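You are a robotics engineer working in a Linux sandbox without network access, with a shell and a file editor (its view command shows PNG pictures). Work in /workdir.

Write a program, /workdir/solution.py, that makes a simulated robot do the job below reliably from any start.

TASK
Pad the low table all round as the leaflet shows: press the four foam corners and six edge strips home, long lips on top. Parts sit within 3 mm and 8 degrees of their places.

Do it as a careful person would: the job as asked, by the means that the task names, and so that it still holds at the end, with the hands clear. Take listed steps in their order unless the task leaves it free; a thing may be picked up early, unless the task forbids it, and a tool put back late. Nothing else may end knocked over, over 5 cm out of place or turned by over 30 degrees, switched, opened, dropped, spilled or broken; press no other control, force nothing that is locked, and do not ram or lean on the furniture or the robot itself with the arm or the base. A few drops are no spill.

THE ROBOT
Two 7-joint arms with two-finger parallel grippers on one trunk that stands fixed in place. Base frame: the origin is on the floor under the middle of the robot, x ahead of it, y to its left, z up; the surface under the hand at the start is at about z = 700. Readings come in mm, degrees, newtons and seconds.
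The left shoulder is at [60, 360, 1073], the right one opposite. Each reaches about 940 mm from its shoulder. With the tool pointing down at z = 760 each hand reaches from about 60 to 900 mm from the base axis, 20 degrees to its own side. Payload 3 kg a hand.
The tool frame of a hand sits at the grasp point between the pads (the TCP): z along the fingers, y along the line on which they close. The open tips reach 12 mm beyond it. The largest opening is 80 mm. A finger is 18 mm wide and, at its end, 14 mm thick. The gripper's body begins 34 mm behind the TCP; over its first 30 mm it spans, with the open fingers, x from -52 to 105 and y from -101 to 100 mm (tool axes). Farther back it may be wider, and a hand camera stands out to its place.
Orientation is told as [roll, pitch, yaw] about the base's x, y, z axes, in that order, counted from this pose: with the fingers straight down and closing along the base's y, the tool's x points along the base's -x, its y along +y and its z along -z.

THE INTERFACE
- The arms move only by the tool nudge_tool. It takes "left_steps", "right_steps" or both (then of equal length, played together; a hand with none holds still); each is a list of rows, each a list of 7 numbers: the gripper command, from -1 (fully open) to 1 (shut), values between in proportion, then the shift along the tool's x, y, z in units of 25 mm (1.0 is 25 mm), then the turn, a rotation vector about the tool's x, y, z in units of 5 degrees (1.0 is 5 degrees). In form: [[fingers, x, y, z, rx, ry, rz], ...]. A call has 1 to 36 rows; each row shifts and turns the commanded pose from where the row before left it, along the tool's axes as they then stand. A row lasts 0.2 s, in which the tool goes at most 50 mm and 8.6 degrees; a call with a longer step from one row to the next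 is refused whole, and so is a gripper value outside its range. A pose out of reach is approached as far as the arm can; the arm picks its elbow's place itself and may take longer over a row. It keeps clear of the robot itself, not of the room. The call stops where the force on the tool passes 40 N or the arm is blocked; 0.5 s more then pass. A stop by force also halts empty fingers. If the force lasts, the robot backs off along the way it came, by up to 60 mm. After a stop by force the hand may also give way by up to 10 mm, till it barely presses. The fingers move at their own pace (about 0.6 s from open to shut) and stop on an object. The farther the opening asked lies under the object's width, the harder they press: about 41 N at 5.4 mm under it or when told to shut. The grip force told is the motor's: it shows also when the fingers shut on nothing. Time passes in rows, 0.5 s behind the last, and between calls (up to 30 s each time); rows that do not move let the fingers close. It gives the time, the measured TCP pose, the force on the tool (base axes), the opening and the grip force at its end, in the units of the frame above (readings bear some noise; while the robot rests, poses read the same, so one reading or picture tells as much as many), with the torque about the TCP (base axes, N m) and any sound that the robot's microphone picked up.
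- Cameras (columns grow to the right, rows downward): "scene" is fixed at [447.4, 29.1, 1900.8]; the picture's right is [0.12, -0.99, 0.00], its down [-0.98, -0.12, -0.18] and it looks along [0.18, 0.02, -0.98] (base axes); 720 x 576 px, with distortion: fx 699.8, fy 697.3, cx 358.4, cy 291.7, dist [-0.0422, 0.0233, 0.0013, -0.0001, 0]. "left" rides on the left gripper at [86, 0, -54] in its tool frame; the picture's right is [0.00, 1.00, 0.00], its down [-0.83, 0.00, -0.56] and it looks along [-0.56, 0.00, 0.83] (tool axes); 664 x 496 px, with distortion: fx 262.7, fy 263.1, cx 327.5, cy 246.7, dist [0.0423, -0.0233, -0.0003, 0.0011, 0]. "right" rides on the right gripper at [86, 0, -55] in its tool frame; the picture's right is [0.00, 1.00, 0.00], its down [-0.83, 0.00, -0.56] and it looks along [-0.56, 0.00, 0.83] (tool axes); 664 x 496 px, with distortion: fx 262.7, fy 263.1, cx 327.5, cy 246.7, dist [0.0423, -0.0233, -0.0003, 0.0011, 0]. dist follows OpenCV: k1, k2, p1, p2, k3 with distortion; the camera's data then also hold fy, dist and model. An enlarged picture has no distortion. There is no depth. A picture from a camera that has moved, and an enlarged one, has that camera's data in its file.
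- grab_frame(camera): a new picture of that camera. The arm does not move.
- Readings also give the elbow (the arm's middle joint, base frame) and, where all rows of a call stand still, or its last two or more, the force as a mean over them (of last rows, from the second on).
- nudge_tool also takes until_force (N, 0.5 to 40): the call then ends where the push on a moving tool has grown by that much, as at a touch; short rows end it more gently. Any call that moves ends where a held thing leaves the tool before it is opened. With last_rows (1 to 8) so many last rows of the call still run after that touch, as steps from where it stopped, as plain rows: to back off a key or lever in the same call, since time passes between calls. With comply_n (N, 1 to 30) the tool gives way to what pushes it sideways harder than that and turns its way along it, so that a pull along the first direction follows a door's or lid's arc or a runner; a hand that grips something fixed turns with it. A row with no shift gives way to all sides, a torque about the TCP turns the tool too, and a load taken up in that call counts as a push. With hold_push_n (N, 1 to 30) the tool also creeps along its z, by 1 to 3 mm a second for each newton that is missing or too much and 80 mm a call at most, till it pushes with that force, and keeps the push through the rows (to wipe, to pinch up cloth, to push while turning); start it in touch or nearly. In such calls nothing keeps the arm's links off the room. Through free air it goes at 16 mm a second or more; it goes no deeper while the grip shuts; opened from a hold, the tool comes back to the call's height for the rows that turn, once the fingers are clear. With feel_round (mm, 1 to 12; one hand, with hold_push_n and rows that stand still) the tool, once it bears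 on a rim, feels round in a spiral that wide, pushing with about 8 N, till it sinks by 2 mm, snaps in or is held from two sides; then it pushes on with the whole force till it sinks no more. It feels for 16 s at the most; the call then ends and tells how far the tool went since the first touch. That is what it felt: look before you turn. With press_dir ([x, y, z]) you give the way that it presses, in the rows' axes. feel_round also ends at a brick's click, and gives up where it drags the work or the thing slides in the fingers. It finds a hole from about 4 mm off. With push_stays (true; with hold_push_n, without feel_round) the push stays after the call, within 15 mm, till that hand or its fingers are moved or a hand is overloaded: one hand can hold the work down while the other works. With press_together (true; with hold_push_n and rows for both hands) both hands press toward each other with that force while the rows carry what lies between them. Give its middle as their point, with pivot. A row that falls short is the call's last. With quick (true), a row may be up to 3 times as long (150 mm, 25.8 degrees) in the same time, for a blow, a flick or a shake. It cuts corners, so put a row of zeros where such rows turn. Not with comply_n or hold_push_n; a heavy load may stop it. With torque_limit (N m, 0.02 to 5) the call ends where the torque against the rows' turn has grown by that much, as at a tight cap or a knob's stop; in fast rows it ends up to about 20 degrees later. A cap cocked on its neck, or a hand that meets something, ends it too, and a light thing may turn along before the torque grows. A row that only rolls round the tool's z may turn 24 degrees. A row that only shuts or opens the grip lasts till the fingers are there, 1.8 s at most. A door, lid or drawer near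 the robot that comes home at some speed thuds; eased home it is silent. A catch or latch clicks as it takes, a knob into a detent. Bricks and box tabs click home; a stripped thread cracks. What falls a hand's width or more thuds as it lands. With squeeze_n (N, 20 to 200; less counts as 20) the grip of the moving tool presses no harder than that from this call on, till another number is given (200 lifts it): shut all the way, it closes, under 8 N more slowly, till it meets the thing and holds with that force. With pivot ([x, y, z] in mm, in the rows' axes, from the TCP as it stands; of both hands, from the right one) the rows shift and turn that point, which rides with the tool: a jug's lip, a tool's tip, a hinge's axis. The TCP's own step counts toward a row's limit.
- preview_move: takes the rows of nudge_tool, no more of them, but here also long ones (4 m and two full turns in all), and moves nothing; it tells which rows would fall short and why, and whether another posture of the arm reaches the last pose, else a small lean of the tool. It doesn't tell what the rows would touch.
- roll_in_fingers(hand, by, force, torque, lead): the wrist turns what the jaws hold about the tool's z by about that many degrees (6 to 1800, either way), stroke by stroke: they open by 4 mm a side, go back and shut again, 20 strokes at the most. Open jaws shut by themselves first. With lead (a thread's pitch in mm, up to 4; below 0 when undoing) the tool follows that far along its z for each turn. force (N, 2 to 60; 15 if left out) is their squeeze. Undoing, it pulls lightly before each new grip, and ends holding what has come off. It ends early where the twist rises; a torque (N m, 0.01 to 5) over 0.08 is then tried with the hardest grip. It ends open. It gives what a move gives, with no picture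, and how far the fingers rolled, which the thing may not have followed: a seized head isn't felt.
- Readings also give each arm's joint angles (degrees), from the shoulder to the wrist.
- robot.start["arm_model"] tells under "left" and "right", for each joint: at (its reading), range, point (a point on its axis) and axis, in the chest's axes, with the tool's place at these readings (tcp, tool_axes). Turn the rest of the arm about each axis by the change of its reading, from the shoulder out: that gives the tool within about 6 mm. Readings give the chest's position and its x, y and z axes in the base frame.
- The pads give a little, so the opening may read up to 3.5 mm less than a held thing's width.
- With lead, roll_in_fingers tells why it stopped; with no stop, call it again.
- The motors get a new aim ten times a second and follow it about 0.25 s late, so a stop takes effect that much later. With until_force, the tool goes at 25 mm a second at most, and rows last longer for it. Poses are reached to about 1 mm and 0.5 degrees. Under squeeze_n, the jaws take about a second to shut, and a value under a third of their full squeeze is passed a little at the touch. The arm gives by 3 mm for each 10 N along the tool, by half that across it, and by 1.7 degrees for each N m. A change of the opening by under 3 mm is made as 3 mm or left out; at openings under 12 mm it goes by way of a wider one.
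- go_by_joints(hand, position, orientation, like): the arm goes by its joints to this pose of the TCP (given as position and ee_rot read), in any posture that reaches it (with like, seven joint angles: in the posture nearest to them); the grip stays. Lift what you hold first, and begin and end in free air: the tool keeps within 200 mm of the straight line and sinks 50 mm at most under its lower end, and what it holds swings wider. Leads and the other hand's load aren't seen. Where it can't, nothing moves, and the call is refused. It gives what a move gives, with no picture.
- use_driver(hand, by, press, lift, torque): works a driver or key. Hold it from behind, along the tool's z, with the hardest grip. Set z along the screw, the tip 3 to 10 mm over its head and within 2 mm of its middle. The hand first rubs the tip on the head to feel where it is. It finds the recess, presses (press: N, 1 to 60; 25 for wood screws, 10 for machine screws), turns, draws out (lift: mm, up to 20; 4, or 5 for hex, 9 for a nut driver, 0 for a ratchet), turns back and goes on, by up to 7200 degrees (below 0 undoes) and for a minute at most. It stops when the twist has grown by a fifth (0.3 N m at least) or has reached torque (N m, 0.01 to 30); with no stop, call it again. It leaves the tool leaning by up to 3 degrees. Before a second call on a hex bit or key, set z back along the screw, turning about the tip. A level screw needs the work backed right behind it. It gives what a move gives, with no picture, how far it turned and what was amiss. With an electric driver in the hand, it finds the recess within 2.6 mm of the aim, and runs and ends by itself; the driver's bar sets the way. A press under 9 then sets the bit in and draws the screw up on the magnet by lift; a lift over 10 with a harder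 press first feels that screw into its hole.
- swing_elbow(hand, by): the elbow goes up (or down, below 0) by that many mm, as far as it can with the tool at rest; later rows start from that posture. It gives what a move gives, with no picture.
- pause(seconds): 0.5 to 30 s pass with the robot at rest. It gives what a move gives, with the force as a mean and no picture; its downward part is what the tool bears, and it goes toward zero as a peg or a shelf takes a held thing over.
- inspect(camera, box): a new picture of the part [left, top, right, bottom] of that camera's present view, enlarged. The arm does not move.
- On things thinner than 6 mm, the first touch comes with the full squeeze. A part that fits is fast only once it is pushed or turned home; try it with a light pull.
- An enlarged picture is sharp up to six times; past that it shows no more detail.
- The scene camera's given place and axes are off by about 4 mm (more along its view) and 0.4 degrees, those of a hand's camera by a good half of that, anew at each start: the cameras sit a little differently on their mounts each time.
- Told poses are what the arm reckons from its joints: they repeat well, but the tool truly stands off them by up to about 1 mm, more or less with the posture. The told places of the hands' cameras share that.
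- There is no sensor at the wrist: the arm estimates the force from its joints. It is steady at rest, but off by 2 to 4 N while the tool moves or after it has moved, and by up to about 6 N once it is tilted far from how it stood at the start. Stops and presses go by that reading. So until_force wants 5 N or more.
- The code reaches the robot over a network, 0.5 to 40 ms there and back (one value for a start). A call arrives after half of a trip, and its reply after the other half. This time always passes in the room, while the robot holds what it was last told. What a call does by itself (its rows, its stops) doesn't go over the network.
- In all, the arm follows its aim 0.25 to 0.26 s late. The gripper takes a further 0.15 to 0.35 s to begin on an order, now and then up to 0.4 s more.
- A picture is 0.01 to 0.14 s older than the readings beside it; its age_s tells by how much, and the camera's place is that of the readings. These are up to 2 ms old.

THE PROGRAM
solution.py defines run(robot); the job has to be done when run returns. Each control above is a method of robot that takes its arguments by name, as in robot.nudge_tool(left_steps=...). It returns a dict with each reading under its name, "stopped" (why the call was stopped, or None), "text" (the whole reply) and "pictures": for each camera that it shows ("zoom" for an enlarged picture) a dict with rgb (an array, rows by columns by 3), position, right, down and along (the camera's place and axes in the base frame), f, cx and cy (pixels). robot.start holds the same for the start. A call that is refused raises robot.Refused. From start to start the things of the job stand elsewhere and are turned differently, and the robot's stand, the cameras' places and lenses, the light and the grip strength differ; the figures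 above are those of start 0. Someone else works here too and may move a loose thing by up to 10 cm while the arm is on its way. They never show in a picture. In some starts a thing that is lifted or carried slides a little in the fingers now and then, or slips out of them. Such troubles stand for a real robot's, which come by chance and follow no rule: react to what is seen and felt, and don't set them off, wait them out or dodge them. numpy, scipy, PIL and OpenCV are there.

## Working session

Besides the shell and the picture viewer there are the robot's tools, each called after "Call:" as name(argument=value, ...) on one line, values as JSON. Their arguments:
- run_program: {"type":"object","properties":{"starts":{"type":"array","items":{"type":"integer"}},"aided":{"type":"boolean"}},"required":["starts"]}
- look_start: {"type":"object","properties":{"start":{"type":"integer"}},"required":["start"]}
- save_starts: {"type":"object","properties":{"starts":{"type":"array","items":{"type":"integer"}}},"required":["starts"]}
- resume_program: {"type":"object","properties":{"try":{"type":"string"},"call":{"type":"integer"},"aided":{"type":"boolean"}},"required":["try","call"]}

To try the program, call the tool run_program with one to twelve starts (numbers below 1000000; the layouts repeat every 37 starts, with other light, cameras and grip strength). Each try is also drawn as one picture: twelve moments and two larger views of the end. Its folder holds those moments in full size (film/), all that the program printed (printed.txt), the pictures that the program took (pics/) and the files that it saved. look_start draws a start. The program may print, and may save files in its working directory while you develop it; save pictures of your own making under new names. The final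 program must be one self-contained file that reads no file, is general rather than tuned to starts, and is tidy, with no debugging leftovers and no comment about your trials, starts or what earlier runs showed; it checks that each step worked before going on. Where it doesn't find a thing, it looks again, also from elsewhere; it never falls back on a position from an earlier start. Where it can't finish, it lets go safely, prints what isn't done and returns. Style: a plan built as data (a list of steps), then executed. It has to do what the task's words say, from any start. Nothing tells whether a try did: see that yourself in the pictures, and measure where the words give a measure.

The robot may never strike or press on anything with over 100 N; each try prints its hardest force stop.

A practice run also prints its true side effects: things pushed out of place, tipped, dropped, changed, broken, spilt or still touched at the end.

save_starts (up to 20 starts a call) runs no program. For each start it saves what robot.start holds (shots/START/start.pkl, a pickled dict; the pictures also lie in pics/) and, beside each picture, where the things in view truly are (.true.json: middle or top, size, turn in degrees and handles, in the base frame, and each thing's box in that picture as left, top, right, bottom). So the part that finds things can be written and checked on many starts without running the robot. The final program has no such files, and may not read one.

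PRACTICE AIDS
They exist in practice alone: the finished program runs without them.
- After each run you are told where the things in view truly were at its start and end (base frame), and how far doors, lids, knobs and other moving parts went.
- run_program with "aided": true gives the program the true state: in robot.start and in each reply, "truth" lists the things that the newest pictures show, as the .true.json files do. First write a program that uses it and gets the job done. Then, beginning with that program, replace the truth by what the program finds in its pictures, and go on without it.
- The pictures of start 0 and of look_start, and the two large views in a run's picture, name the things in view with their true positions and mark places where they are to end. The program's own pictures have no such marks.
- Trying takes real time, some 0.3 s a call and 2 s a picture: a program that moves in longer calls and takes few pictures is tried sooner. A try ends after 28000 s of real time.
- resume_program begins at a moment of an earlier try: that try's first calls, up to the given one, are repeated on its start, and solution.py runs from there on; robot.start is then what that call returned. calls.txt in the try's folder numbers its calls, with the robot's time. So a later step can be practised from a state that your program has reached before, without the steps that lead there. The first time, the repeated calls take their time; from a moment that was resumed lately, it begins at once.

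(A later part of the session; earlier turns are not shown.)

```bash
cd /workdir; cat src/h_choices.py
```

```text
# ---------------------------------------------------------------- choosing

OUTSIDE = {"strip": 40.0, "corner": 34.0}  # how far from its seat a guard comes down to the table's height
WAITING = {"strip": 40.0, "corner": -38.0}  # and how far out it waits, high up, for the other hand
HOVER = 80.0
STAND_OFF = 110.0  # how far from a guard the hand waits that is to take it over
OUT_OF_QUESTION = 1e3
RELAY = 4.0  # what it costs to stand a guard on the table's top on the way and take it anew
WORK_WIDTH = 820.0  # of the free room in front of the leaflet
NEAREST_FOOT = 365.0  # no foot of the table is set down nearer to the robot, where the bench ends


def ease(hand, poses, things, opening=None):
    """Postures for these tool poses, and how awkward or tight each is."""
    poses = np.asarray(poses).reshape(-1, 4, 4)
    joints, cost = np.zeros((len(poses), 7)), np.full(len(poses), np.inf)
    near = np.linalg.norm(apply_each(poses, (0, 0, -207)) - hand.arm.points[0], axis=1) < 830
    if near.any():
        joints[near], cost[near] = hand.arm.reach(poses[near])
    near = np.isfinite(cost)
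    if near.any():
        room = room_for_arm(hand.arm, poses[near], joints[near], things)
        if opening is not None:
            room = np.minimum(room, 10 + room_for(spread_over(poses[near], finger_shell(opening)), things))
        cost[near] += np.where(room < 5, np.inf, (np.maximum(16 - room, 0) / 10) ** 2)
    return joints, cost


def backdrop_poses(hand, table):
    """Tool poses in which the hand's camera sees the open fingers against the table's top, the easiest first."""
    options = list(itertools.product((-60, 0, 60), (-30, 0, 30), range(-90, 91, 15), (28, 12)))
    poses = np.array([shift(*apply(table.pose, (x, y, 0))) @ turn("z", yaw) @ turn("y", pitch) @ FINGERS_DOWN
                      @ shift(68, 0, -43) for x, y, yaw, pitch in options])
    rims = [(0, y, z) for y in (-70, 70) for z in (-22, 14)]
    eyes, rims = np.split(spread_over(inverse(table.pose) @ poses, [(86, 0, -54), *rims]), [1], axis=1)
    behind = eyes + (rims - eyes) * eyes[..., 2:] / (eyes - rims)[..., 2:]
    beyond = np.maximum(np.abs(behind[..., :2]) - TOP_SIZE[:2] / 2, 0).sum(axis=(1, 2))
    cost = ease(hand, poses, [table], 80)[1] + (beyond / 40) ** 2
    cost += [(np.hypot(x, y) / 300) ** 2 + (yaw / 300) ** 2 for x, y, yaw, _ in options]
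    return [poses[k] for k in np.argsort(cost) if np.isfinite(cost[k])]


def rate_blocks(hand, blocks, postures, table, things, least_room):
    """For each posture of the other arm, how hard it is for this hand to take up each of the blocks."""
    poses = [block.at(table, *stop) for stop in ((0, 0), (8, HOVER)) for block in blocks]
    joints, cost = ease(hand, poses, things)
    usable = np.tile(np.isfinite(cost).reshape(2, -1).all(axis=0), 2)
    room = np.zeros((len(postures), len(cost)))
    if usable.any():
        room[:, usable] = room_between(hand.body.other(hand).arm, postures, hand.arm, joints[usable])
    cost = cost + np.where(room < least_room, np.inf, (np.maximum(65 - room, 0) / 28) ** 2)
    return cost.reshape(len(postures), 2, -1).max(axis=1) + [block.cost for block in blocks]


def stops_at(seat):
    """How far out and up a guard is held on its way to the seat, the last stop first."""
    return (0, 0), (OUTSIDE[seat.kind], 0), (WAITING[seat.kind], HOVER)


def rate_seat(hand, seat, table, others, blocked=True):
    """For each grip, how hard it is to bring a guard to this seat while the other hand backs the table up."""
    stops = [seat.at(table, *stop) for stop in stops_at(seat)]
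    poses = [stop @ grip.pose for stop in stops for grip in GRIPS[seat.kind]]
    things = table_with(table, seat.earlier) + others
    joints, cost = ease(hand, poses, things)
    cost = cost.reshape(len(stops), -1).max(axis=0) + [0.6 * seat.tried.count((hand, grip)) for grip in GRIPS[seat.kind]]
    usable = np.flatnonzero(np.isfinite(cost))
    if blocked and len(usable):
        postures = joints.reshape(len(stops), -1, 7)[::2, usable].reshape(-1, 7)
        blocks = rate_blocks(hand.body.other(hand), seat.blocks, postures, table, things, 20)
        cost[usable] += blocks.reshape(2, len(usable), -1).max(axis=0).min(axis=1) / 2
    return cost


def rate_pick(hand, guard, things, grips=None):
    """For each grip, how hard it is to take this guard from where it lies."""
    grips = grips or GRIPS[guard.kind]
    things = [thing for thing in things if thing is not guard]
    lifted = spread_over([raised(guard.pose, height) for height in range(50, 160, 10)], guard.solid.points)
    tools = guard.pose @ np.array([grip.pose for grip in grips])
    usable = (tools[:, 2, 2] < -0.65) & (room_for(lifted, things).min() > 6)
    misses = np.array([sum(grip.resembles(missed) for missed in guard.missed) for grip in grips])
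    usable &= misses < 2
    cost = np.where(usable, [grip.cost for grip in grips] + 2 * misses, np.inf)
    if usable.any():
        poses = [raised(tool, height) for tool in tools[usable] for height in (0, 45, 90, 135)]
        opening = np.median([grip.opening for grip, use in zip(grips, usable) if use])
        cost[usable] += ease(hand, poses, things + [floor_under(guard)], opening)[1].reshape(-1, 4).max(axis=1)
    return cost


def spots_on(table, kind, things):
    """Free places in which a guard can stand upright on the table's top, those near the middle first."""
    places = [(0, 0), (-75, 0), (75, 0), *itertools.product((0, -70, 70), (-50, 50)), (-120, 0), (120, 0)]
    spots = np.array([table.pose @ shift(x, y, (TOP_SIZE[2] + FOAM) / 2) @ turn("z", yaw)
                      for x, y in places for yaw in range(0, 360, 30 if kind == "strip" else 45)])
    points = spread_over(spots, SOLIDS[kind].points)
    inside = (np.abs(apply(inverse(table.pose), points)[..., :2]) < TOP_SIZE[:2] / 2 - 30).all(axis=(1, 2))
    return spots[inside & (room_for(points, [thing for thing in things if thing.colour == "pink"]) > 22)][:30]


def slanted(spots, kind, tool, opening):
    """The spots with a guard that is held from the side tilted so far that it falls flat when it is let go."""
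    face = turn("x", 180 * (kind == "corner" and 0.1 < tool[2, 2] < 0.7))
    fingers = (face @ tool)[:3, 2]
    lean = np.arccos(np.clip(-fingers[2], -1, 1))
    tilt = twist(np.r_[0, 0, 0, unit(np.cross(fingers, (1e-6, 0, -1))) * max(lean - np.radians(34), 0)]) @ face
    lowest = apply(tilt, np.vstack([SOLIDS[kind].points, apply(tool, finger_shell(opening))]))[:, 2].min()
    return spots @ shift(z=-FOAM / 2 - lowest) @ tilt


def rate_spots(hand, spots, tool, things):
    """How hard it is to set a guard down at each spot, with the tool at this pose on it."""
    poses = [raised(spot @ tool, height) for spot in spots for height in (0, 60)]
    return ease(hand, poses, things)[1].reshape(-1, 2).max(axis=1)


def rate_onward(hands, spots, seat, table, others, things):
    """For each spot, how hard it is to take a guard from there to the seat."""
    at_seat = {hand: rate_seat(hand, seat, table, others) for hand in hands}
    at_seat = {hand: cost for hand, cost in at_seat.items() if np.isfinite(cost).any()}
    return np.array([min([(cost + rate_pick(hand, Thing(seat.kind, spot), things)).min() for hand, cost in at_seat.items()]
                         + [OUT_OF_QUESTION]) for spot in spots])


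def plan_handover(giver, hold, kind, table, things):
    """How the other hand can take a guard from the giver: the cost, the guard's pose over the table and the grip."""
    taker, opening = giver.body.other(giver), hold.opening
    shape = Solid(*HAND_PIECES, *finger_pieces(opening), *finger_pieces(hold.squeezed))
    options = []
    for grip in GRIPS[kind] + [each for each in HOLDS[kind] if each.pose[2, 2] < -0.8]:
        approach = [inverse(hold.pose) @ grip.pose @ shift(z=-back) for back in (0, 20, 45)]
        room = shape.distance(spread_over(approach, np.vstack([HAND_SHELL, finger_shell(grip.opening)]))).min()
        if room > 5:
            apart = (grip.pose - hold.pose)[:3, 2] * giver.arm.side
            across = twist(np.r_[0, 0, 0, Rotation.align_vectors([(0, 1, 0)], [apart])[0].as_rotvec()])
            options += [(grip.cost / 2 + (max(15 - room, 0) / 8) ** 2,
                         shift(540, 0, table.pose[2, 3] + 190) @ turn("z", yaw) @ turn("y", pitch) @ across, grip)
                        for yaw in (0, -25, 25) for pitch in range(0, 360, 30)]
    if not options:
        return np.inf, None, None
    cost, meetings, grips = map(np.array, zip(*options))
    tools = meetings @ np.array([grip.pose for grip in grips])
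    giving, giver_cost = ease(giver, meetings @ hold.pose, things)
    waiting, taker_cost = ease(taker, tools @ shift(z=-STAND_OFF), things)
    cost = cost + giver_cost + np.maximum(taker_cost, ease(taker, tools, things)[1])
    for k in np.argsort(cost):
        if np.isinf(cost[k]) or room_between(giver.arm, giving[k], taker.arm, waiting[k])[0, 0] > 15:
            return cost[k], meetings[k], grips[k]
    return np.inf, None, None


def best_hold(hands, guard, table, things):
    """The hand and the hold with which a guard can best be lifted and then stood on the table, or None."""
    holds, others = HOLDS[guard.kind], [thing for thing in things if thing is not guard]
    options = [(cost, hand, hold) for hand in hands
               for cost, hold in zip(rate_pick(hand, guard, things, holds), holds) if np.isfinite(cost)]
    best, spots = (np.inf, None), spots_on(table, guard.kind, others)
    for cost, hand, hold in sorted(options, key=lambda each: each[0]):
        if cost > best[0] - 1.5:
            break
        onward = rate_spots(hand, spots, hold.pose, others).min(initial=np.inf)
        if np.isinf(onward):
            onward = plan_handover(hand, hold, guard.kind, table, others)[0]
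        if np.isinf(onward):
            leaning = slanted(spots, guard.kind, hold.pose, hold.opening)
            onward = 8 + rate_spots(hand, leaning, hold.pose, others).min(initial=np.inf)
        best = min(best, (cost + onward, (hand, hold)), key=lambda each: each[0])
    return best[1]


def floor_under(guard):
    return Thing("floor", shift(z=apply(guard.pose, guard.solid.points)[:, 2].min()))


def share_out(hands, seats, guards, table, others, picks):
    """Gives each seat a guard, a hand and a grip so that all go as easily as may be, above all the first.

    picks(seat, hand, guard) rates the grips on a guard.  Returns for each seat the cost, the hand, the guard,
    the grip and whether the guard has to be set down on the way.
    """
    options = {}
    nothing = (OUT_OF_QUESTION, None, None, None, False)
    for seat in seats:
        direct = {hand: rate_seat(hand, seat, table, others) for hand in hands}
        relayed = RELAY + min(cost.min() for cost in direct.values())
        for hand, guard in itertools.product(hands, guards):
            if guard.kind == seat.kind:
                cost = np.minimum(direct[hand], relayed) + picks(seat, hand, guard)
                best = cost.argmin()
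                if cost[best] < options.get((seat, guard), nothing)[0]:
                    options[seat, guard] = cost[best], hand, guard, GRIPS[guard.kind][best], direct[hand][best] > relayed
    costs = np.reshape([options.get((seat, guard), nothing)[0] for seat in seats for guard in guards], (len(seats), -1))
    costs[0] -= OUT_OF_QUESTION * (costs[0] < OUT_OF_QUESTION)
    given = dict(zip(*linear_sum_assignment(costs)))
    return [options.get((seat, guards[given[k]]), nothing) if k in given else nothing for k, seat in enumerate(seats)]


def bearing_poses(table, filled, quarter):
    """Poses of two hands on opposite sides in which the table's top rests between their slanted fingers."""
    fingers = np.array([(0, -42, 0), (0, 42, 0)])
    for half_turn in (0, 180):
        side = turn("z", 90 * quarter + half_turn) @ shift(TOP_SIZE[quarter % 2] / 2)
        padded = room_for(apply(side, fingers)[:, None], [Thing(seat.kind, seat.pose) for seat in filled]) < 8
        rims = fingers + np.where(padded[:, None], (8.5, 0, -9.6), (-3.5, 0, -TOP_SIZE[2] / 2))
        rim = twist(np.r_[rims.mean(axis=0), np.cross((0, 1, 0), unit(rims[1] - rims[0]))])
        yield table @ side @ rim @ turn("y", 25) @ turn("z", 180) @ FINGERS_DOWN @ shift(9, 0, 2)


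def outward(bearing):
    """The level way from the table towards a hand that bears it."""
    return unit(-bearing[:3, 2] * (1, 1, 0))


def backed_off(bearing, by):
    return shift(*by * outward(bearing)) @ bearing


def best_bearing(hands, table, goal, filled, things):
    """How hard it is to carry the table to the goal, and the hands' poses for lifting it."""
    best = np.inf, None
    for quarter in range(4):
        if (table @ turn("z", 90 * quarter))[1, 0] > 0.4:
            poses = list(bearing_poses(table, filled, quarter))
            ends = [[pose, goal @ inverse(table) @ pose] for pose in poses]
            cost = sum(ease(hand, both, things)[1].max() for hand, both in zip(hands, ends))
            best = min(best, (cost, poses), key=lambda each: each[0])
    return best


def moved(pose, by, yaw):
    return shift(*(pose[:3, 3] + by)) @ turn("z", yaw) @ shift(*-pose[:3, 3]) @ pose


def out_of_place(pose, home):
    return np.linalg.norm((pose - home)[:2, 3]) > 42 or abs(wrap(heading(pose[:, 0]) - heading(home[:, 0]))) > 26


def rate_all_picks(hands, guard, things):
    """rate_pick for both hands; where no grip fits but a hold does, every grip is to be had at a price."""
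    costs = {(hand, guard): rate_pick(hand, guard, things) for hand in hands}
    if np.isinf(list(costs.values())).all():
        price = RELAY + min(rate_pick(hand, guard, things, HOLDS[guard.kind]).min() for hand in hands)
        costs = {pair: np.full(len(cost), price) for pair, cost in costs.items()}
    return costs


def on_top(table, pose):
    x, y, z = apply(inverse(table.pose), pose[:3, 3])
    return abs(x) < TOP_SIZE[0] / 2 and abs(y) < TOP_SIZE[1] / 2 and z > 0


def room_for_table(things, guards):
    """Whether the table, the first of these things, stands on the bench and clear of the leaflet and the guards."""
    table, legs, *_, leaflet = things
    feet = apply(table.pose, legs.solid.points)
    return (feet[:, 0].min() > NEAREST_FOOT and np.abs(feet[:, 1] - leaflet.pose[1, 3]).max() < WORK_WIDTH / 2
            and room_for(spread_over(table.pose, table.solid.points), [leaflet])[0] > 60
            and all(room_for(spread_over(guard.pose, guard.solid.points), things[:-1])[0] > 25
                    for guard in guards if guard.pose[2, 3] < table.pose[2, 3]))


def way_home(hands, table, home, filled, fixtures):
    """Where to carry the table next: home, or else a stop from which the hands can take it on with a new hold."""
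    def effort(start, end):
        return best_bearing(hands, start, end, filled, fixtures)[0]

    by, yaw = (home - table)[:3, 3] * (1, 1, 0), wrap(heading(home[:, 0]) - heading(table[:, 0]))
    goal = moved(table, by, yaw)
    if np.isfinite(effort(table, goal)):
        return goal
    stops = [moved(table, along * by + (away, 0, 0), round_about * yaw)
             for along, round_about, away in itertools.product((1, 0.7, 0.4, 0), (1, 0.7, 0.4, 0), (0, -30, 30))]
    stops = [stop for stop in stops if room_for_table(table_with(Thing("table", stop), []) + fixtures, [])]
    return min(stops, default=goal, key=lambda stop: effort(table, stop) + out_of_place(stop, home) + min(effort(stop, goal), 9))


def best_work_place(hands, seats, filled, guards, table, fixtures, asides):
    """The pose nearest to the table's own in which these seats and the guards are within easy reach.

    It counts most that a guard for the first seat can be lifted at all, and next that it can be brought there.
    """
    def bother(move):
        length, yaw = np.hypot(*move[:2]), move[2]
        return 0.3 * any(move) + 0.4 * (length > 45) + (length / 250) ** 2 + (yaw / 70) ** 2

    moves = itertools.product((0, -35, -65, -95, -125, -155, 45), {0, *asides}, (0, 12, -12, 23, -23))
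    best = np.inf, table.pose
    for move in sorted(moves, key=bother):
        if bother(move) >= best[0]:
            break
        there = Thing("table", moved(table.pose, (*move[:2], 0), move[2]))
        things = table_with(there, seats[-1].earlier) + fixtures
        total = bother(move)
        if any(move):
            if not room_for_table(things, guards):
                continue
            total += best_bearing(hands, table.pose, there.pose, filled, fixtures)[0] / 4
        far = max(seats, key=lambda seat: (seat.kind == "strip", seat.at(there)[0, 3]))
        reach = min(rate_seat(hand, far, there, fixtures, blocked=False).min() for hand in hands)
        if total + min(reach - 0.9, 20) >= best[0]:
            continue
        placed = [Thing(guard.kind, there.pose @ inverse(table.pose) @ guard.pose) if on_top(table, guard.pose) else guard
                  for guard in guards]
        picks = {pair: cost for guard in placed if guard.kind == seats[0].kind
                 for pair, cost in rate_all_picks(hands, guard, things).items()}
        total += 100 * all(np.isinf(cost).all() for cost in picks.values())
        if total >= best[0]:
            continue
        picks |= {pair: cost for guard in placed if guard.kind != seats[0].kind
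                  for pair, cost in rate_all_picks(hands, guard, things).items()}
        costs = [cost for cost, *_ in share_out(hands, seats, placed, there, fixtures, lambda _, *pair: picks[pair])]
        total += np.linalg.norm(np.clip(np.subtract(costs, 1.0), 0, 20)) + 30 * (costs[0] >= OUT_OF_QUESTION)
        best = min(best, (total, there.pose), key=lambda each: each[0])
    return best[1]
```

```bash
cd /workdir; cat src/g_grips.py src/i_room.py
```

```text
# ---------------------------------------------------------------- grips and seats

BEST_LEAN = {"strip": 21, "corner": 10}
WIDEST_GAP = {"strip": 5.0, "corner": 7.5}  # with the fingers higher over the table's top, their hold is too shallow
ROLLS = {"strip": (0, 64, -86, -118, -170), "corner": (0, 180)}  # the ways in which a guard can lie, upright first


@dataclass(eq=False)
class Grip:
    pose: np.ndarray  # of the tool, in the guard's frame
    width: float
    opening: float
    cost: float

    @property
    def squeezed(self):
        """The opening at which the fingers hold the foam firmly; squashed more, it would jump when it stiffens at its seat."""
        return 0.77 * self.width - 6.3

    def resembles(self, other):
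        return gap(self.pose, other.pose)[0] < 25 and abs(self.pose[:3, 1] @ other.pose[:3, 1]) > 0.8


def leg_frame(leg):
    """The frame of a corner's leg, with x towards its end."""
    return shift(CORNER_TIP) @ turn("z", 45 * leg) @ shift(y=-20 * leg)


def grip_along_x(kind, frame, lean, rake, flip, tip, play=14):
    """A grip from above in this frame of the guard; the hand leans against x and is raked sideways.

    The finger on the x side ends at the height tip, or higher where the fingers would come too near the ground.
    """
    across, _, backward = turn("y", -lean)[:3, :3].T
    points = apply(inverse(frame), SOLIDS[kind].points)
    back, front = (points @ across).min(), (points @ across).max()
    tool = turn("y", -lean) @ turn("x", -rake * flip) @ turn("z", 90 * flip) @ FINGERS_DOWN
    tool = shift(*across * (back + front) / 2) @ tool
    opening = min(80.0, front - back + play)
    shut, opened = (apply(tool, finger_shell(width)) for width in (front - back - 6.5, opening))
    rise = max(tip - shut[shut @ across > (back + front) / 2, 2].min(), points[:, 2].min() + 3 - opened[:, 2].min())
    return frame @ shift(*backward * rise / backward[2]) @ tool, front - back, opening


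def grips_on(kind):
    """Grips in which a guard can be pushed home: the finger on the open side stays over the table's top.

    A strip is taken across, a corner between the end of one leg and the back of the other.
    The hand leans outwards, so that the pads face each other through the foam.
    """
    if kind == "strip":
        options = itertools.product((15, 20), (-15, 0, 15, 30), (1, -1), [0])
    else:
        options = itertools.product((9, 12), (-10, 0, 15, 30), (1, -1), (1, -1))
    for lean, rake, flip, leg in options:
        frame, tip, poorly_seen = (leg_frame(leg), 8.3, flip != leg) if leg else (shift(), 7.0, 0.5 * (rake > 0))
        cost = (rake / 30) ** 2 + ((lean - BEST_LEAN[kind]) / 7) ** 2 + poorly_seen
        yield Grip(*grip_along_x(kind, frame, lean, rake, flip, tip), cost)


def holds_on(kind):
    """Grips that only serve to lift a guard which has tipped over, lies in a tight place or far away."""
    if kind == "strip":
        frames = [shift(y=along) @ turn("y", -roll) for roll in ROLLS[kind] for along in (0, -48, 48)]
    else:
        frames = [leg_frame(leg) @ turn("x", roll) for roll in ROLLS[kind] for leg in (1, -1)]
    for frame in frames:
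        upright = frame[2, 2] > 0.9
        leans = (-14, 0, 14, 22, 25) if upright and kind == "strip" else (-14, 0, 14)
        for lean, rake, flip in itertools.product(leans, (-15, 0, 15, 30, 45), (1, -1)):
            tip, play = -5.0 if upright else -12.0, 8 if lean > 20 else 14
            yield Grip(*grip_along_x(kind, frame, lean, rake, flip, tip, play), (rake / 40) ** 2 + (lean / 20) ** 2)


def holds_on_edge():
    """Holds across the two lips of a corner that stands on edge."""
    for leg, along, angle, lean, flip in itertools.product((1, -1), (18, 48), range(0, 360, 30), (0, 16, -16), (1, -1)):
        pose = leg_frame(leg) @ shift(along) @ turn("z", angle) @ turn("y", 90 + lean) @ turn("z", 90 * flip)
        if apply(inverse(pose), SOLIDS["corner"].points)[:, 2].min() > -30:
            yield Grip(pose, FOAM, FOAM + 20, 1 + abs(lean) / 20)


GRIPS = {kind: list(grips_on(kind)) for kind in ROLLS}
HOLDS = {"strip": list(holds_on("strip")), "corner": [*holds_on("corner"), *holds_on_edge()]}


def finger_gap(guard):
    """How far the fingers that hold a guard stay over the table's top when the guard is at its seat."""
    points = apply(inverse(guard.pose), finger_shell(guard.grip.width))
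    if guard.kind == "strip":
        over_top = points[:, 0] > SLOT_END
    else:
        over_top = points[:, 0] - np.abs(points[:, 1]) > CORNER_TIP + 15
    return points[over_top, 2].min(initial=FOAM) - TOP_SIZE[2] / 2


def slid(guard):
    """Whether a guard has sunk or tipped in the fingers so far that it should be taken anew."""
    step = untwist(guard.grip.pose @ guard.pose)
    return step[2] < -6 or np.degrees(np.linalg.norm(step[3:5])) > 10 or not -2.5 < finger_gap(guard) < WIDEST_GAP[guard.kind]


@dataclass(eq=False)
class Block:
    pose: np.ndarray  # of the tool, in the table's frame
    outward: np.ndarray
    opening: float
    cost: float

    def at(self, table, out=0.0, up=0.0):
        return table.pose @ shift(*out * self.outward + up * UP) @ self.pose


@dataclass(eq=False)
class Seat:
    name: str
    kind: str
    pose: np.ndarray  # of the guard, in the table's frame
    neighbour: int = 0  # on which side along the guard's y it has its only neighbour, if it has just one
    earlier: list = None
    blocks: list = None
    tried: list = field(default_factory=list)  # the hands and grips with which guards have been brought to it
    pressed: bool = False  # whether the guard that hangs there has been pressed in vain

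    @property
    def worker(self):
        return self.tried[-1][0]

    def at(self, table, out=0.0, up=0.0):
        return table.pose @ self.pose @ shift(-out, 0, up)

    def come_after(self, earlier):
        """Works out how the table is backed up for this seat when the earlier ones have their guards."""
        across = turn("z", 180) @ self.pose
        if self.kind == "strip":
            across = self.pose @ shift(-2 * self.pose[:3, 3] @ self.pose[:3, 0]) @ turn("z", 180)
        self.earlier = earlier
        self.blocks = blocks_behind(self.kind, across, table_with(Thing("table", shift()), earlier))


def table_with(table, seats):
    """The table and its legs, with guards on these seats."""
    return [table, Thing("legs", shift(), table), *(Thing(seat.kind, seat.pose, table) for seat in seats)]


def blocks_behind(kind, place, things):
    """Ways to set the fingers just behind the edge, or astride the corner, at a guard's place on the table."""
    if kind == "corner":
        options = itertools.product([30], [0], range(-24, 37, 12), [0], (0, 180))
    else:
        options = [*itertools.product([50], (0, -35, 35), (-20, -5, 10, 25), [0], (0, 180)),
                   *itertools.product([0], [0], [10], range(-30, 31, 15), (90, -90))]
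    blocks = []
    for opening, aside, lean, rake, yaw in options:
        finger = [(x, opening / 2 + y, z) for x in (-9, 9) for z in range(-20, 13) for y in (0, max(14, 9.2 - 0.8 * z))]
        fingers = np.array([finger, np.multiply(finger, (1, -1, 1))])
        pose = place @ shift(-60, aside, -1) @ turn("y", -lean) @ turn("x", rake) @ turn("z", yaw) @ FINGERS_DOWN
        for _ in range(8):
            room = room_for(apply(pose, fingers), things) - 1.2
            pose = shift(*room.min() * place[:3, 0]) @ pose
        if room.max() < 1 or not opening:
            cost = (lean / 30) ** 2 + (rake / 35) ** 2 + (aside / 45) ** 2 + 0.4 * (not opening)
            blocks.append(Block(pose, -place[:3, 0], opening, cost))
    return blocks


def leaflet():
    """The seats in the leaflet's order."""
    x, y = TOP_SIZE[:2] / 2 - 6.0
    inset = -CORNER_TIP / np.sqrt(2) - FOAM / 2
    ends = (("one", 1), ("the other", -1))

    def corners(title, side):
        return [Seat(f"{name} corner of the {title} long side", "corner",
                     shift(end * (x - inset), side * (y - inset)) @ turn("z", heading((-end, -side))))
                for name, end in ends]

    def long_strips(title, side):
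        return [Seat(f"{name} strip of the {title} long side", "strip",
                     shift(end * (STRIP_LENGTH / 2 + 0.4), side * y) @ turn("z", -90 * side), side * (end > 0))
                for name, end in ends]

    short_strips = [Seat(f"the strip of {name} short side", "strip", shift(end * x) @ turn("z", 90 + 90 * end))
                    for name, end in ends]
    seats = (corners("first", -1) + long_strips("first", -1) + corners("second", 1) + short_strips
             + long_strips("second", 1))
    for number, seat in enumerate(seats):
        seat.come_after(seats[:number])
    return seats


# ---------------------------------------------------------------- what the robot knows of the room

BENCH = 700.0
WANTED = {"strip": 6, "corner": 4}


class Room:
    def __init__(self, body):
        self.body = body
        self.cameras = {hand: Camera() for hand in body.hands}
        self.table = None
        self.guards = []
        self.fixtures = []

    @property
    def things(self):
        return [self.table, Thing("legs", shift(), self.table), *self.fixtures, *self.guards] if self.table else []

    def carried_by(self, carrier):
        return [guard for guard in self.guards if guard.carrier is carrier]

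    def missing(self, kind):
        return WANTED[kind] - sum(guard.kind == kind for guard in self.guards)

    def levelled(self, pose):
        """The pose of a guard that stands upright in the same place."""
        support = self.table.pose if on_top(self.table, pose) else shift()
        pose = inverse(support) @ pose
        return support @ shift(*pose[:3, 3]) @ turn("z", heading(pose[:, 1]) - 90)

    def look(self, hand):
        picture = self.body.call("grab_frame", camera=hand.name)["pictures"][hand.name]
        return View(picture, self.cameras[hand], self.body.hands, hand)

    def refit(self, thing, views, doubt, reaches=(12, 6, 3, 2), focus=None):
        """Corrects the thing's pose by the pictures; leaves it and tells so if they do not show it there."""
        before = thing.pose
        share, count = fit({thing: doubt}, views, self.things, reaches, focus)
        if share < 0.5 or count < 20:
            thing.pose = before
            return False
        return True

    def in_sight(self, thing, views):
        """Whether enough of the thing's outline would show in these pictures to tell if it is there."""
        return sum(len(view.outline(thing, self.things)[0]) for view in views) >= 50

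    def find_table(self, views):
        known = self.table is not None
        self.table = self.table or Thing("table", shift(z=BENCH + TABLE_HEIGHT))
        if known and self.refit(self.table, views, (10, 10, 5, 3, 3, 5), (20, 10, 5, 3, 2)):
            return True
        before = self.table.pose
        plane = plane_over(shift(), before[2, 3])
        for pose in itertools.islice(matches(from_above(views, "yellow", plane, []), self.table.solid, plane), 3):
            self.table.pose = pose @ turn("z", 180 * (pose[:3, 0] @ before[:3, 0] < 0))
            if self.refit(self.table, views, (30, 30, 20, 8, 8, 8), (25, 12, 6, 3, 2)):
                return True
        self.table.pose = before
        self.table = self.table if known else None
        return False

    def find_guards(self, views, any_attitude=False):
        """Looks for the missing guards round the table's feet and on its top."""
        over_top = (TOP_SIZE[2] + FOAM) / 2
        ground = plane_over(shift(), self.table.pose[2, 3] + over_top - TABLE_HEIGHT + 4)
        for plane, kind in itertools.product((ground, plane_over(self.table.pose, over_top)), WANTED):
            if self.missing(kind):
                for pose in matches(from_above(views, "pink", plane, self.things), SOLIDS[kind], plane):
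                    if self.missing(kind) and (plane is ground or on_top(self.table, pose)):
                        found = self.identify(kind, pose, views, any_attitude=any_attitude)
                        if found:
                            self.guards.append(max(found, key=lambda each: each[0] + 0.25 * each[1].upright)[1])

    def identify(self, kind, pose, views, instead_of=None, any_attitude=False):
        """Tries each way of lying at this place; returns the guards that fit and how well, the best first."""
        others = [thing for thing in self.things if thing is not instead_of]
        poses = [self.levelled(pose) @ turn("z", yaw) @ turn("y", roll) for roll in ROLLS[kind] for yaw in (0, 180)]
        if any_attitude:
            poses = tumbled(SOLIDS[kind], pose[:3, 3], views, others)
        elif min(gap(pose, each)[1] for each in poses) > 12:
            poses += [pose, pose @ turn("x", 180)]
        found = []
        for start in poses:
            guard, tilt = Thing(kind, start), 12 if any_attitude else 4
            share, count = fit({guard: (12, 12, 12, tilt, tilt, 12)}, views, others + [guard], (8, 4, 2))
            known = [each for each in others if each in self.guards]
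            alone = room_for(spread_over(guard.pose, 0.7 * guard.solid.points), known)[0] > 0
            if share > 0.62 and count >= 25 and alone:
                found.append((share, guard))
        return sorted(found, key=lambda each: -each[0])

    def turn_strips_alike(self):
        """From afar a strip hardly shows where it is open; until a closer look it counts as lying like most."""
        strips = [guard for guard in self.guards if guard.kind == "strip"]
        mouths = sum(strip.pose[:3, 0] for strip in strips)
        for strip in strips:
            upright = self.levelled(strip.pose)
            strip.pose = upright @ turn("z", 180 * (upright[:3, 0] @ mouths < 0))

    def keep_off_leaflet(self):
        """The leaflet leans back from just behind the guards, between their two groups."""
        x, y, z = np.array([guard.pose[:3, 3] for guard in self.guards]).T
        self.fixtures = [Thing("leaflet", shift(x.max() + 80, (y.min() + y.max()) / 2, np.median(z) - FOAM / 2))]
```

```bash
cd /workdir; cat src/e_sight.py src/ee_search.py src/d_things.py
```

```text
# ---------------------------------------------------------------- seeing

PINK = np.array([0.29, 0.03])  # the foam's log red/green and log green/blue
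FINGER = Solid(box_points((-9.5, -0.5, -8), (9.5, 15, 10), 99),
               np.vstack([box_points((-10, 4, -8), (10, 16, -5), 99), box_points((-11, 8, -36), (11, 28, -22), 99)]))
PALM = Solid(box_points((-14, -104, -70), (14, 104, -34), 999))


@dataclass(eq=False)
class Camera:
    """What has been learned about a camera: how its mount is off, and its colour cast."""
    pose: np.ndarray = field(default_factory=shift)
    cast: np.ndarray = field(default_factory=lambda: np.zeros(2))


class View:
    """A picture without distortion, and where the robot was when it was taken."""

    def __init__(self, picture, camera, hands, owner):
        self.camera, self.owner = camera, owner
        self.focal = np.array([picture["f"], picture.get("fy", picture["f"])])
        self.centre = np.array([picture["cx"], picture["cy"]])
        matrix = np.r_[np.c_[np.diag(self.focal), self.centre], [[0, 0, 1]]]
        self.size = np.array(picture["rgb"].shape[1::-1])
        maps = cv2.initUndistortRectifyMap(matrix, np.array(picture["dist"]), None, matrix, self.size, cv2.CV_32FC1)
        self.rgb = cv2.remap(np.float32(picture["rgb"]), *maps, cv2.INTER_LINEAR, borderMode=cv2.BORDER_REPLICATE)
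        self.told = shift(*picture["position"])
        self.told[:3, :3] = Rotation.from_matrix(np.c_[picture["right"], picture["down"], picture["along"]]).as_matrix()
        self.tools = {hand: hand.pose for hand in hands}
        self.openings = {hand: hand.opening for hand in hands}
        self.widths = {hand: hand.opening + 2 + 0.1 * hand.read("gripper_force") for hand in hands}
        self.beads = np.vstack([np.c_[hand.arm.spheres(hand.joints)[0], hand.arm.beads[:, 3]]
                                for hand in hands if hand is not owner])
        self.classify()

    def chroma(self):
        logs = np.log(cv2.GaussianBlur(self.rgb, (0, 0), 0.7) + 4)
        return logs[..., :2] - logs[..., 1:]

    def learn_cast(self):
        """Takes the camera's colour cast from the bright foam in this picture."""
        chroma, bright = self.chroma(), self.rgb[..., 0]
        foam = (chroma[..., 0] - chroma[..., 1] > 0.13) & (chroma[..., 0] > 0.16) & (bright > 70)
        foam = cv2.erode(np.uint8(foam), np.ones((5, 5))) > 0
        if foam.sum() > 400:
            self.camera.cast = np.median(chroma[foam & (bright > np.median(bright[foam]))], axis=0) - PINK
            self.classify()

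    def classify(self):
        """How much each pixel, from 0 to 1, has the foam's and the table's colour."""
        gains = np.float32(np.exp([-self.camera.cast[0], 0, self.camera.cast[1]]))
        red, green, blue = np.moveaxis(cv2.GaussianBlur(self.rgb, (0, 0), 0.8) * gains, 2, 0)
        pink = red - green - 0.8 * np.maximum(green - blue, 0)
        foam = pink[pink > 0.12 * green + 5]
        pink /= 0.8 * np.median(foam) if len(foam) > 200 else 0.2 * green.mean() + 4
        overexposed = self.rgb[..., 0] > 243
        for _ in range(12):
            pink = np.where(overexposed, cv2.dilate(pink, np.ones((5, 5))), pink)
        yellow = np.minimum(green - blue - 0.8 * np.maximum(red - green, 0), 4 * (red - green) + 0.2 * green) / (0.2 * green + 6)
        shaded_yellow = np.minimum(np.log((green + 4) / (blue + 4)) - 0.36, np.log((red + 4) / (green + 4))) / 0.16
        self.colours = {"pink": np.clip(pink, 0, 1), "yellow": np.clip(np.maximum(yellow, shaded_yellow), 0, 1)}

    @property
    def pose(self):
        return self.told @ self.camera.pose

    def frame_of(self, thing):
        """Where the thing was, in the camera's frame."""
        if thing.carrier in self.tools:
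            squash = np.diag([1, min(1, self.widths[thing.carrier] / thing.grip.width), 1, 1])
            return inverse(self.pose) @ self.tools[thing.carrier] @ squash @ thing.pose
        return inverse(self.pose) @ thing.place

    def pixels(self, points):
        """Where points of the camera's frame show."""
        return self.centre + self.focal * points[..., :2] / np.maximum(points[..., 2:], 1)

    def rays(self, pixels):
        return np.c_[(pixels - self.centre) / self.focal, np.ones(len(pixels))]

    def inside(self, pixels, margin=10):
        return ((pixels > margin) & (pixels < self.size - 1 - margin)).all(axis=-1)

    def read(self, image, pixels):
        grid = np.float32(pixels).reshape(len(pixels), -1, 2)
        values = [cv2.remap(image, grid[k:k + 30000], None, cv2.INTER_LINEAR) for k in range(0, len(grid), 30000)]
        return np.concatenate(values).reshape(pixels.shape[:-1] + image.shape[2:])

    def robot_depth(self, rays):
        """How far along each ray the robot itself gets in the way."""
        centres = apply(inverse(self.pose), self.beads[:, :3])
        along = unit(rays) @ centres.T
        covered = ((centres ** 2).sum(axis=1) - along ** 2 < (self.beads[:, 3] + 8) ** 2) & (along > 0)
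        depth = np.where(covered, along - self.beads[:, 3], np.inf).min(axis=1) / np.linalg.norm(rays, axis=1)
        if self.owner:
            tool, half = inverse(self.pose) @ self.tools[self.owner], self.openings[self.owner] / 2
            for solid, frame in ((PALM, tool), (FINGER, tool @ shift(y=half)),
                                 (FINGER, tool @ turn("z", 180) @ shift(y=half))):
                depth = np.minimum(depth, cast(solid, frame, rays)[0])
        return depth

    def render(self, pixels, things):
        """For each pixel: the depth, the number of the thing that shows (-1 for none) and its normal."""
        rays = self.rays(pixels)
        hits = [cast(thing.solid, self.frame_of(thing), rays) for thing in things]
        depths, normals = map(np.array, zip(*hits))
        first, each = depths.argmin(axis=0), np.arange(len(rays))
        return depths[first, each], np.where(np.isfinite(depths[first, each]), first, -1), normals[first, each]

    def outline(self, thing, things):
        """Points of the thing where its colour should end in this picture, and the way across that edge."""
        frame = self.frame_of(thing)
        edges, outward = thing.solid.outline(np.linalg.inv(frame)[:3, 3])
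        marks = np.cumsum(np.linalg.norm(edges[:, 1] - edges[:, 0], axis=1))
        along = np.arange(0.5, marks[-1], 3.0 if thing.kind == "table" else 2.0)
        edge = np.searchsorted(marks, along)
        way = unit(edges[edge, 1] - edges[edge, 0])
        points = edges[edge, 1] - way * (marks[edge] - along)[:, None]
        seen = apply(frame, points)
        pixels = self.pixels(seen)
        across = unit(self.pixels(apply(frame, points + 0.1 * way)) - pixels) @ [[0, 1], [-1, 0]]
        across *= np.sign(((self.pixels(apply(frame, points + 0.1 * outward[edge])) - pixels) * across).sum(axis=1))[:, None]
        keep = np.flatnonzero((seen[:, 2] > 15) & self.inside(pixels, 12))
        keep = keep[np.unique((pixels[keep] // 4) @ (1, 999), return_index=True)[1]]
        if len(keep):
            probes = np.vstack([pixels[keep] + offset * across[keep] for offset in (-3, -0.7, 1, 3.5)])
            depth, shown, _ = self.render(probes, things)
            shown = shown.reshape(4, -1)
            alike = np.array([other.colour == thing.colour for other in things] + [False])
            front = depth.reshape(4, -1)[2:] > seen[keep, 2] - 15
            free = self.robot_depth(self.rays(probes)).reshape(4, -1) > seen[keep, 2] + 25
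            keep = keep[(shown[:2] == things.index(thing)).all(axis=0) & ~alike[shown[2:]].any(axis=0)
                        & front.all(axis=0) & free.all(axis=0)]
        return points[keep], across[keep]

    def find_edges(self, pixels, across, colour, reach):
        """How far across each pixel the colour really ends, and whether it was found to end."""
        steps = np.arange(-reach - 3, reach + 4)
        line = self.read(self.colours[colour], pixels[:, None] + steps[:, None] * across[:, None])
        sums = line[:, :-2] + line[:, 1:-1] + line[:, 2:]
        fall = (sums[:, :-4] - sums[:, 4:]) / 3
        best = (fall * np.exp(-0.5 * (steps[3:-3] / (1.5 * reach)) ** 2)).argmax(axis=1)
        offset = steps[3:-3][best].astype(float)
        fall, before = fall[np.arange(len(best)), best], sums[np.arange(len(best)), best] / 3
        found = (fall > np.maximum(0.5 * before, 0.25)) & self.inside(pixels + offset[:, None] * across)
        for span in (3.0, 2.0):
            fine = offset[:, None] + np.linspace(-span, span, 13)
            line = self.read(self.rgb, pixels[:, None] + fine[..., None] * across[:, None]) ** 1.6
            change = (np.diff(line, axis=1) ** 2).sum(axis=2) + 1e-6
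            offset = (change * (fine[:, 1:] + fine[:, :-1]) / 2).sum(axis=1) / change.sum(axis=1)
        return offset, found


def cast(solid, frame, rays):
    back = np.linalg.inv(frame)
    depth, normals = solid.hit(back[:3, 3], rays @ back[:3, :3].T)
    return depth, normals @ frame[:3, :3].T


def pixel_slope(view, seen, across):
    """How many pixels each point goes across its edge for a millimetre along each of the camera's axes."""
    slope = across * view.focal / seen[:, 2:]
    return np.c_[slope, -(slope * seen[:, :2]).sum(axis=1) / seen[:, 2]]


def match_edges(view, thing, things, reach, focus):
    """Points of the thing's outline, for each the line in the picture on which it should lie, and how much it counts."""
    points, across = view.outline(thing, things)
    if not len(points):
        return points, across, np.zeros(0), np.zeros(0), 0
    pixels = view.pixels(apply(view.frame_of(thing), points))
    offset, found = view.find_edges(pixels, across, thing.colour, reach)
    counts = np.ones(len(points))
    if focus is not None:
        counts /= 1 + (np.linalg.norm(apply(thing.place, points) - focus, axis=1) / 115) ** 4
    return points[found], across[found], ((pixels * across).sum(axis=1) + offset)[found], counts[found], counts.sum()


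def fit(doubts, views, things, reaches=(12, 6, 3, 2), focus=None):
    """Moves things and camera mounts until the outlines lie on the pictures' edges, above all near the focus.

    doubts gives, for each that may move, how far it may be off along and about its own axes.
    Returns the share of the outlines that then fit, and how many points that are.
    """
    free = list(doubts)
    first = [item.pose for item in free]
    weights = np.concatenate([1 / np.r_[doubt[:3], np.radians(doubt[3:])] for doubt in doubts.values()])
    moving = [thing for thing in things if thing.colour and (thing in doubts or thing.carrier in doubts)]
    for reach in reaches:
        edges = [(view, thing, *match_edges(view, thing, things, reach, focus)) for view in views for thing in moving]
        for _ in range(3):
            rows = [np.diag(weights)]
            errors = [weights * np.concatenate([untwist(inverse(a) @ item.pose) for a, item in zip(first, free)])]
            good = 0
            for view, thing, points, across, lines, counts, _ in edges:
                seen = apply(view.frame_of(thing), points)
                error = (view.pixels(seen) * across).sum(axis=1) - lines
                slope = pixel_slope(view, seen, across)
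                row = np.zeros((len(points), len(weights)))
                for k, item in enumerate(free):
                    if item in (thing, thing.carrier, view.camera):
                        frame, sign = (shift(), -1) if item is view.camera else (view.frame_of(item), 1)
                        local = sign * slope @ frame[:3, :3]
                        row[:, 6 * k:6 * k + 6] = np.c_[local, np.cross(apply(inverse(frame), seen), local)]
                trust = 0.5 * counts / np.sqrt(1 + (3 * error / reach) ** 2)
                rows.append(row * trust[:, None])
                errors.append(error * trust)
                good += counts @ (np.abs(error) < np.maximum(1.2, 0.7 * view.focal[0] / seen[:, 2]))
            step = np.linalg.lstsq(np.vstack(rows), -np.concatenate(errors), rcond=None)[0]
            for k, item in enumerate(free):
                item.pose = item.pose @ twist(step[6 * k:6 * k + 6])
    return good / max(sum(each[-1] for each in edges), 1), int(good)


# Straight pieces of the outline of a wide open finger, on the face that the camera sees (tool y, z).
FINGER_OUTLINE = [((44.0, 9.2), (52.5, 9.2)), ((54.5, 7.0), (54.5, -4.5)), ((56.8, -8.4), (66.0, -21.4))]


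def align_camera(view):
    """Finds where a hand's camera sits from the open fingers against the table's top; tells whether they fit."""
    ends = np.array([[(9.0, side * y, z) for y, z in line] for line in FINGER_OUTLINE for side in (1, -1)])
    points = np.linspace(ends[:, 0], ends[:, 1], 10).reshape(-1, 3)
    inward = np.cross(np.tile(unit(ends[:, 1] - ends[:, 0]), (10, 1)), (1, 0, 0)) * np.sign(points[:, 1:2])
    view.colours["backdrop"] = view.colours["yellow"] ** 2  # the fingers may take on some of the top's colour
    for reach in (18, 18, 8, 3, 2):
        tool = inverse(view.pose) @ view.tools[view.owner]
        seen = apply(tool, points)
        pixels = view.pixels(seen)
        along = unit(view.pixels(apply(tool, points + 0.1 * np.cross(inward, (1, 0, 0)))) - pixels)
        across = along @ [[0, 1], [-1, 0]]
        across *= np.sign(((view.pixels(apply(tool, points + 0.1 * inward)) - pixels) * across).sum(axis=1))[:, None]
        offset, found = view.find_edges(pixels, across, "backdrop", reach)
        slope = pixel_slope(view, seen, across)
        step = least_squares(lambda x: np.r_[(slope @ x + offset)[found], x / 20], np.zeros(3), loss="soft_l1").x
        view.camera.pose = view.camera.pose @ shift(*step)
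    return (found & (np.abs(offset) < 1)).mean() > 0.7


# ---------------------------------------------------------------- searching

CELL = 4.0
CELLS = np.stack(np.meshgrid(np.arange(220, 1040, CELL), np.arange(-680, 760, CELL), indexing="ij"), axis=-1)


def plane_over(pose, height):
    """The cells of the map, on the plane that lies at this height in the pose's frame."""
    return np.dstack([CELLS, pose[2, 3] + (height - (CELLS - pose[:2, 3]) @ pose[:2, 2]) / pose[2, 2]])


def from_above(views, colour, plane, things):
    """A map of the plane: 1 where the pictures show the colour, -1 where they do not, 0 where it is hidden."""
    cells = plane.reshape(-1, 3)
    margins = np.array([20 * (thing.colour == colour) for thing in things] + [0])
    votes, voters = np.zeros(len(cells)), np.zeros(len(cells))
    for view in views:
        seen = apply(inverse(view.pose), cells)
        pixels = view.pixels(seen)
        shown = np.flatnonzero(view.inside(pixels) & (seen[:, 2] > 50))
        shown = shown[view.robot_depth(view.rays(pixels[shown])) > seen[shown, 2]]
        if things:
            depth, first, _ = view.render(pixels[shown], things)
            shown = shown[depth > seen[shown, 2] + margins[first]]
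        weight = 1 / seen[shown, 2] ** 2
        votes[shown] += weight * (2 * view.read(view.colours[colour], pixels[shown]) - 1)
        voters[shown] += weight
    return np.float32(votes / np.maximum(voters, 1e-12)).reshape(CELLS.shape[:2])


def matches(chart, solid, plane):
    """The places on the map where the solid's outline from above fits, the best first."""
    size = int(np.linalg.norm(solid.high) / CELL) + 7
    cells = CELL * np.mgrid[-size:size + 1, -size:size + 1].reshape(2, -1).T
    yaws = np.arange(0, 360, 240 / size)
    scores = []
    for yaw in yaws:
        depth = cast(solid, shift(z=1e4) @ turn("z", yaw), np.c_[cells / 1e4, np.ones(len(cells))])[0]
        inside = np.float32(np.isfinite(depth)).reshape(2 * size + 1, -1)
        around = cv2.dilate(inside, np.ones((11, 11))) - cv2.dilate(inside, np.ones((5, 5)))
        scores.append(cv2.filter2D(chart, -1, 0.6 * inside / inside.sum() - 0.4 * around / around.sum()))
    yaws, scores = yaws[np.argmax(scores, axis=0)], np.max(scores, axis=0)
    while scores.max() > 0.4:
        spot = np.unravel_index(scores.argmax(), scores.shape)
        yield shift(*plane[spot]) @ turn("z", yaws[spot])
        scores[np.linalg.norm(CELLS - CELLS[spot], axis=2) < 32] = 0


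def tumbled(solid, middle, views, things):
    """Poses of any attitude in which the solid would cover the pink patches round this point, the best first."""
    patches = []
    for view in views:
        seen = apply(inverse(view.pose), middle)
        pixels = view.pixels(seen + np.mgrid[-96:97:4, -96:97:4, :1].reshape(3, -1).T)
        free = np.minimum(view.robot_depth(view.rays(pixels)), view.render(pixels, things)[0] - 40) > seen[2]
        pixels = pixels[free & view.inside(pixels)]
        pink = view.read(view.colours["pink"], pixels) if len(pixels) else np.zeros(0)
        if pink.sum() > 40:
            patches.append((pink.sum() / seen[2], inverse(view.pose), view.rays(pixels), 2 * pink - 1))
    patches = sorted(patches, key=lambda patch: -patch[0])[:4]

    def cover(pose):
        return sum(pink[np.isfinite(cast(solid, frame @ pose, rays)[0])].sum() for _, frame, rays, pink in patches)

    dice = np.random.default_rng(0)
    poses = [twist(np.r_[middle, attitude]) for attitude in Rotation.random(384 * bool(patches), 0).as_rotvec()]
    for keep, tries, step in ((192, 3, 8), (96, 6, 6), (48, 10, 4.5), (24, 16, 3), (8, 24, 2)):
        rated = []
        for pose in poses:
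            best = cover(pose)
            for change in dice.normal(0, step, (tries, 6)) / (1, 1, 1, 40, 40, 40):
                best, pose = max((best, pose), (cover(pose @ twist(change)), pose @ twist(change)), key=lambda each: each[0])
            rated.append((best, pose))
        poses = [pose for _, pose in sorted(rated, key=lambda each: -each[0])[:keep]]
    return poses


# ---------------------------------------------------------------- the things of the job

class Solid:
    """A union of convex pieces, each given by its corners."""

    def __init__(self, *pieces):
        hulls = [ConvexHull(piece) for piece in pieces]
        planes = [np.unique(hull.equations.round(4), axis=0) for hull in hulls]
        self.planes = np.array([np.resize(each, (max(map(len, planes)), 4)) for each in planes], np.float32)
        self.points = np.vstack([hull.points[hull.vertices] for hull in hulls])
        self.low, self.high = self.points.min(axis=0), self.points.max(axis=0)
        edges = [(hull.points[np.delete(hull.simplices[a], k)], hull.equations[[a, b]])
                 for hull in hulls for (a, k), b in np.ndenumerate(hull.neighbors)
                 if a < b and hull.equations[a, :3] @ hull.equations[b, :3] < 0.99999]
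        self.edges, self.sides = map(np.array, zip(*edges))

    def hit(self, eye, rays):
        """How far along each ray the solid begins, and its normal there."""
        depth, normals = np.full(len(rays), np.inf), np.zeros((len(rays), 3))
        with np.errstate(divide="ignore", invalid="ignore"):
            ends = np.stack([(self.low - eye) / rays, (self.high - eye) / rays])
            near = np.flatnonzero(np.maximum(ends.min(axis=0).max(axis=1), 0) < ends.max(axis=0).min(axis=1))
            slopes = np.tensordot(rays[near].astype(np.float32), self.planes[..., :3], (1, 2))
            crossings = -(self.planes @ np.append(eye, 1).astype(np.float32)) / slopes
        entries = np.where(slopes < 0, crossings, -np.inf)
        inside = entries.max(axis=2)
        inside[(inside > np.where(slopes > 0, crossings, np.inf).min(axis=2)) | (inside < 0)] = np.inf
        piece, each = inside.argmin(axis=1), np.arange(len(near))
        depth[near] = inside[each, piece]
        normals[near] = self.planes[piece, entries[each, piece].argmax(axis=1), :3]
        return depth, normals

    def distance(self, points):
        """About how far each point lies outside."""
        far = np.linalg.norm(np.maximum(np.maximum(self.low - points, points - self.high), 0), axis=-1)
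        near = far < 15
        inside = np.tensordot(points[near], self.planes[..., :3], (1, 2)) + self.planes[..., 3]
        far[near] = np.maximum(inside.max(axis=2).min(axis=1), np.where(far[near] > 0, far[near], -np.inf))
        return far

    def outline(self, eye):
        """The edges on the pieces' outlines as seen from the eye, and the way out of the piece at each."""
        facing = self.sides @ np.append(eye, 1) > 0
        chosen = facing[:, 0] != facing[:, 1]
        return self.edges[chosen], self.sides[chosen, :, :3].sum(axis=1)


# The section of the foam as three convex pieces; the first number grows towards the mouth.
SECTION = [[(-16.5, 5.9), (-14.3, 9.9), (-12.0, 12.8), (-9.8, 14.5), (-7.0, 15.9), (-3.7, 16.8), (0.3, 17.2),
            (4.2, 17.0), (8.5, 16.4), (12.4, 15.1), (16.5, 12.3), (17.2, 10.2), (15.9, 8.1), (13.8, 6.5), (8.6, 5.9)],
           [(-16.5, 5.9), (-17.2, 0.0), (-16.7, -5.9), (-6.5, -5.9), (-6.5, 5.9)],
           [(-16.7, -5.9), (-16.0, -9.6), (-14.2, -13.5), (-12.5, -16.1), (-10.4, -17.2), (2.1, -17.2), (3.6, -16.1),
            (5.0, -14.1), (5.7, -11.1), (5.0, -8.8), (3.3, -7.0), (1.0, -5.9)]]
FOAM, SLOT_END = 34.4, -6.5
STRIP_LENGTH, LEG_LENGTH = 139.0, 66.0
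CORNER_TIP = -37.7
TOP_SIZE, TOP_ROUNDING = np.array([391.0, 250.5, 11.6]), 13.0
TABLE_HEIGHT = 146.0


def corner_piece(section, leg):
    """One convex piece of one leg, from its end face round to the mitre."""
    bend, points = 10.9, []
    for u, z in section:
        inset = u + FOAM / 2
        points.append((LEG_LENGTH, inset, z))
        if inset >= bend:
            points.append((inset, inset, z))
        else:
            points += [(bend - (bend - inset) * np.sin(a), bend - (bend - inset) * np.cos(a), z)
                       for a in np.radians([0, 22.5, 45])]
    return apply(shift(CORNER_TIP) @ turn("z", 45), np.array(points) * (1, -1, 1)) * (1, leg, 1)


def table_top():
    arc = np.radians(np.linspace(0, 90, 5))
    quarter = TOP_SIZE[:2] / 2 - TOP_ROUNDING + TOP_ROUNDING * np.c_[np.cos(arc), np.sin(arc)]
    quarter = np.c_[quarter, np.full(5, TOP_SIZE[2] / 2)]
    return Solid(np.vstack([quarter * signs for signs in itertools.product((1, -1), repeat=3)]))


SOLIDS = {"strip": Solid(*[[(u, y * STRIP_LENGTH / 2, z) for u, z in piece for y in (1, -1)] for piece in SECTION]),
          "corner": Solid(*[corner_piece(piece, leg) for piece in SECTION for leg in (1, -1)]),
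          "table": table_top(),
          "legs": Solid(box_points((-150, -85, TOP_SIZE[2] / 2 - TABLE_HEIGHT), (150, 85, 0), 300)),
          "leaflet": Solid([(x, y, z) for x, z in ((0, 0), (300, 0), (170, 260)) for y in (-220, 220)]),
          "floor": Solid(box_points((300, -2000, -100), (2000, 2000, 0), 4000))}


@dataclass(eq=False)
class Thing:
    """Something with a pose, which counts from what carries it: a hand, the table or the room."""
    kind: str
    pose: np.ndarray
    carrier: object = None
    grip: object = None
    missed: list = field(default_factory=list)  # the grips that did not get round it where it lies

    @property
    def colour(self):
        return {"table": "yellow", "strip": "pink", "corner": "pink"}.get(self.kind)

    @property
    def solid(self):
        return SOLIDS[self.kind]

    @property
    def upright(self):
        return self.place[2, 2] > 0.9

    @property
    def place(self):
        return self.pose if self.carrier is None else self.carrier.pose @ self.pose
```

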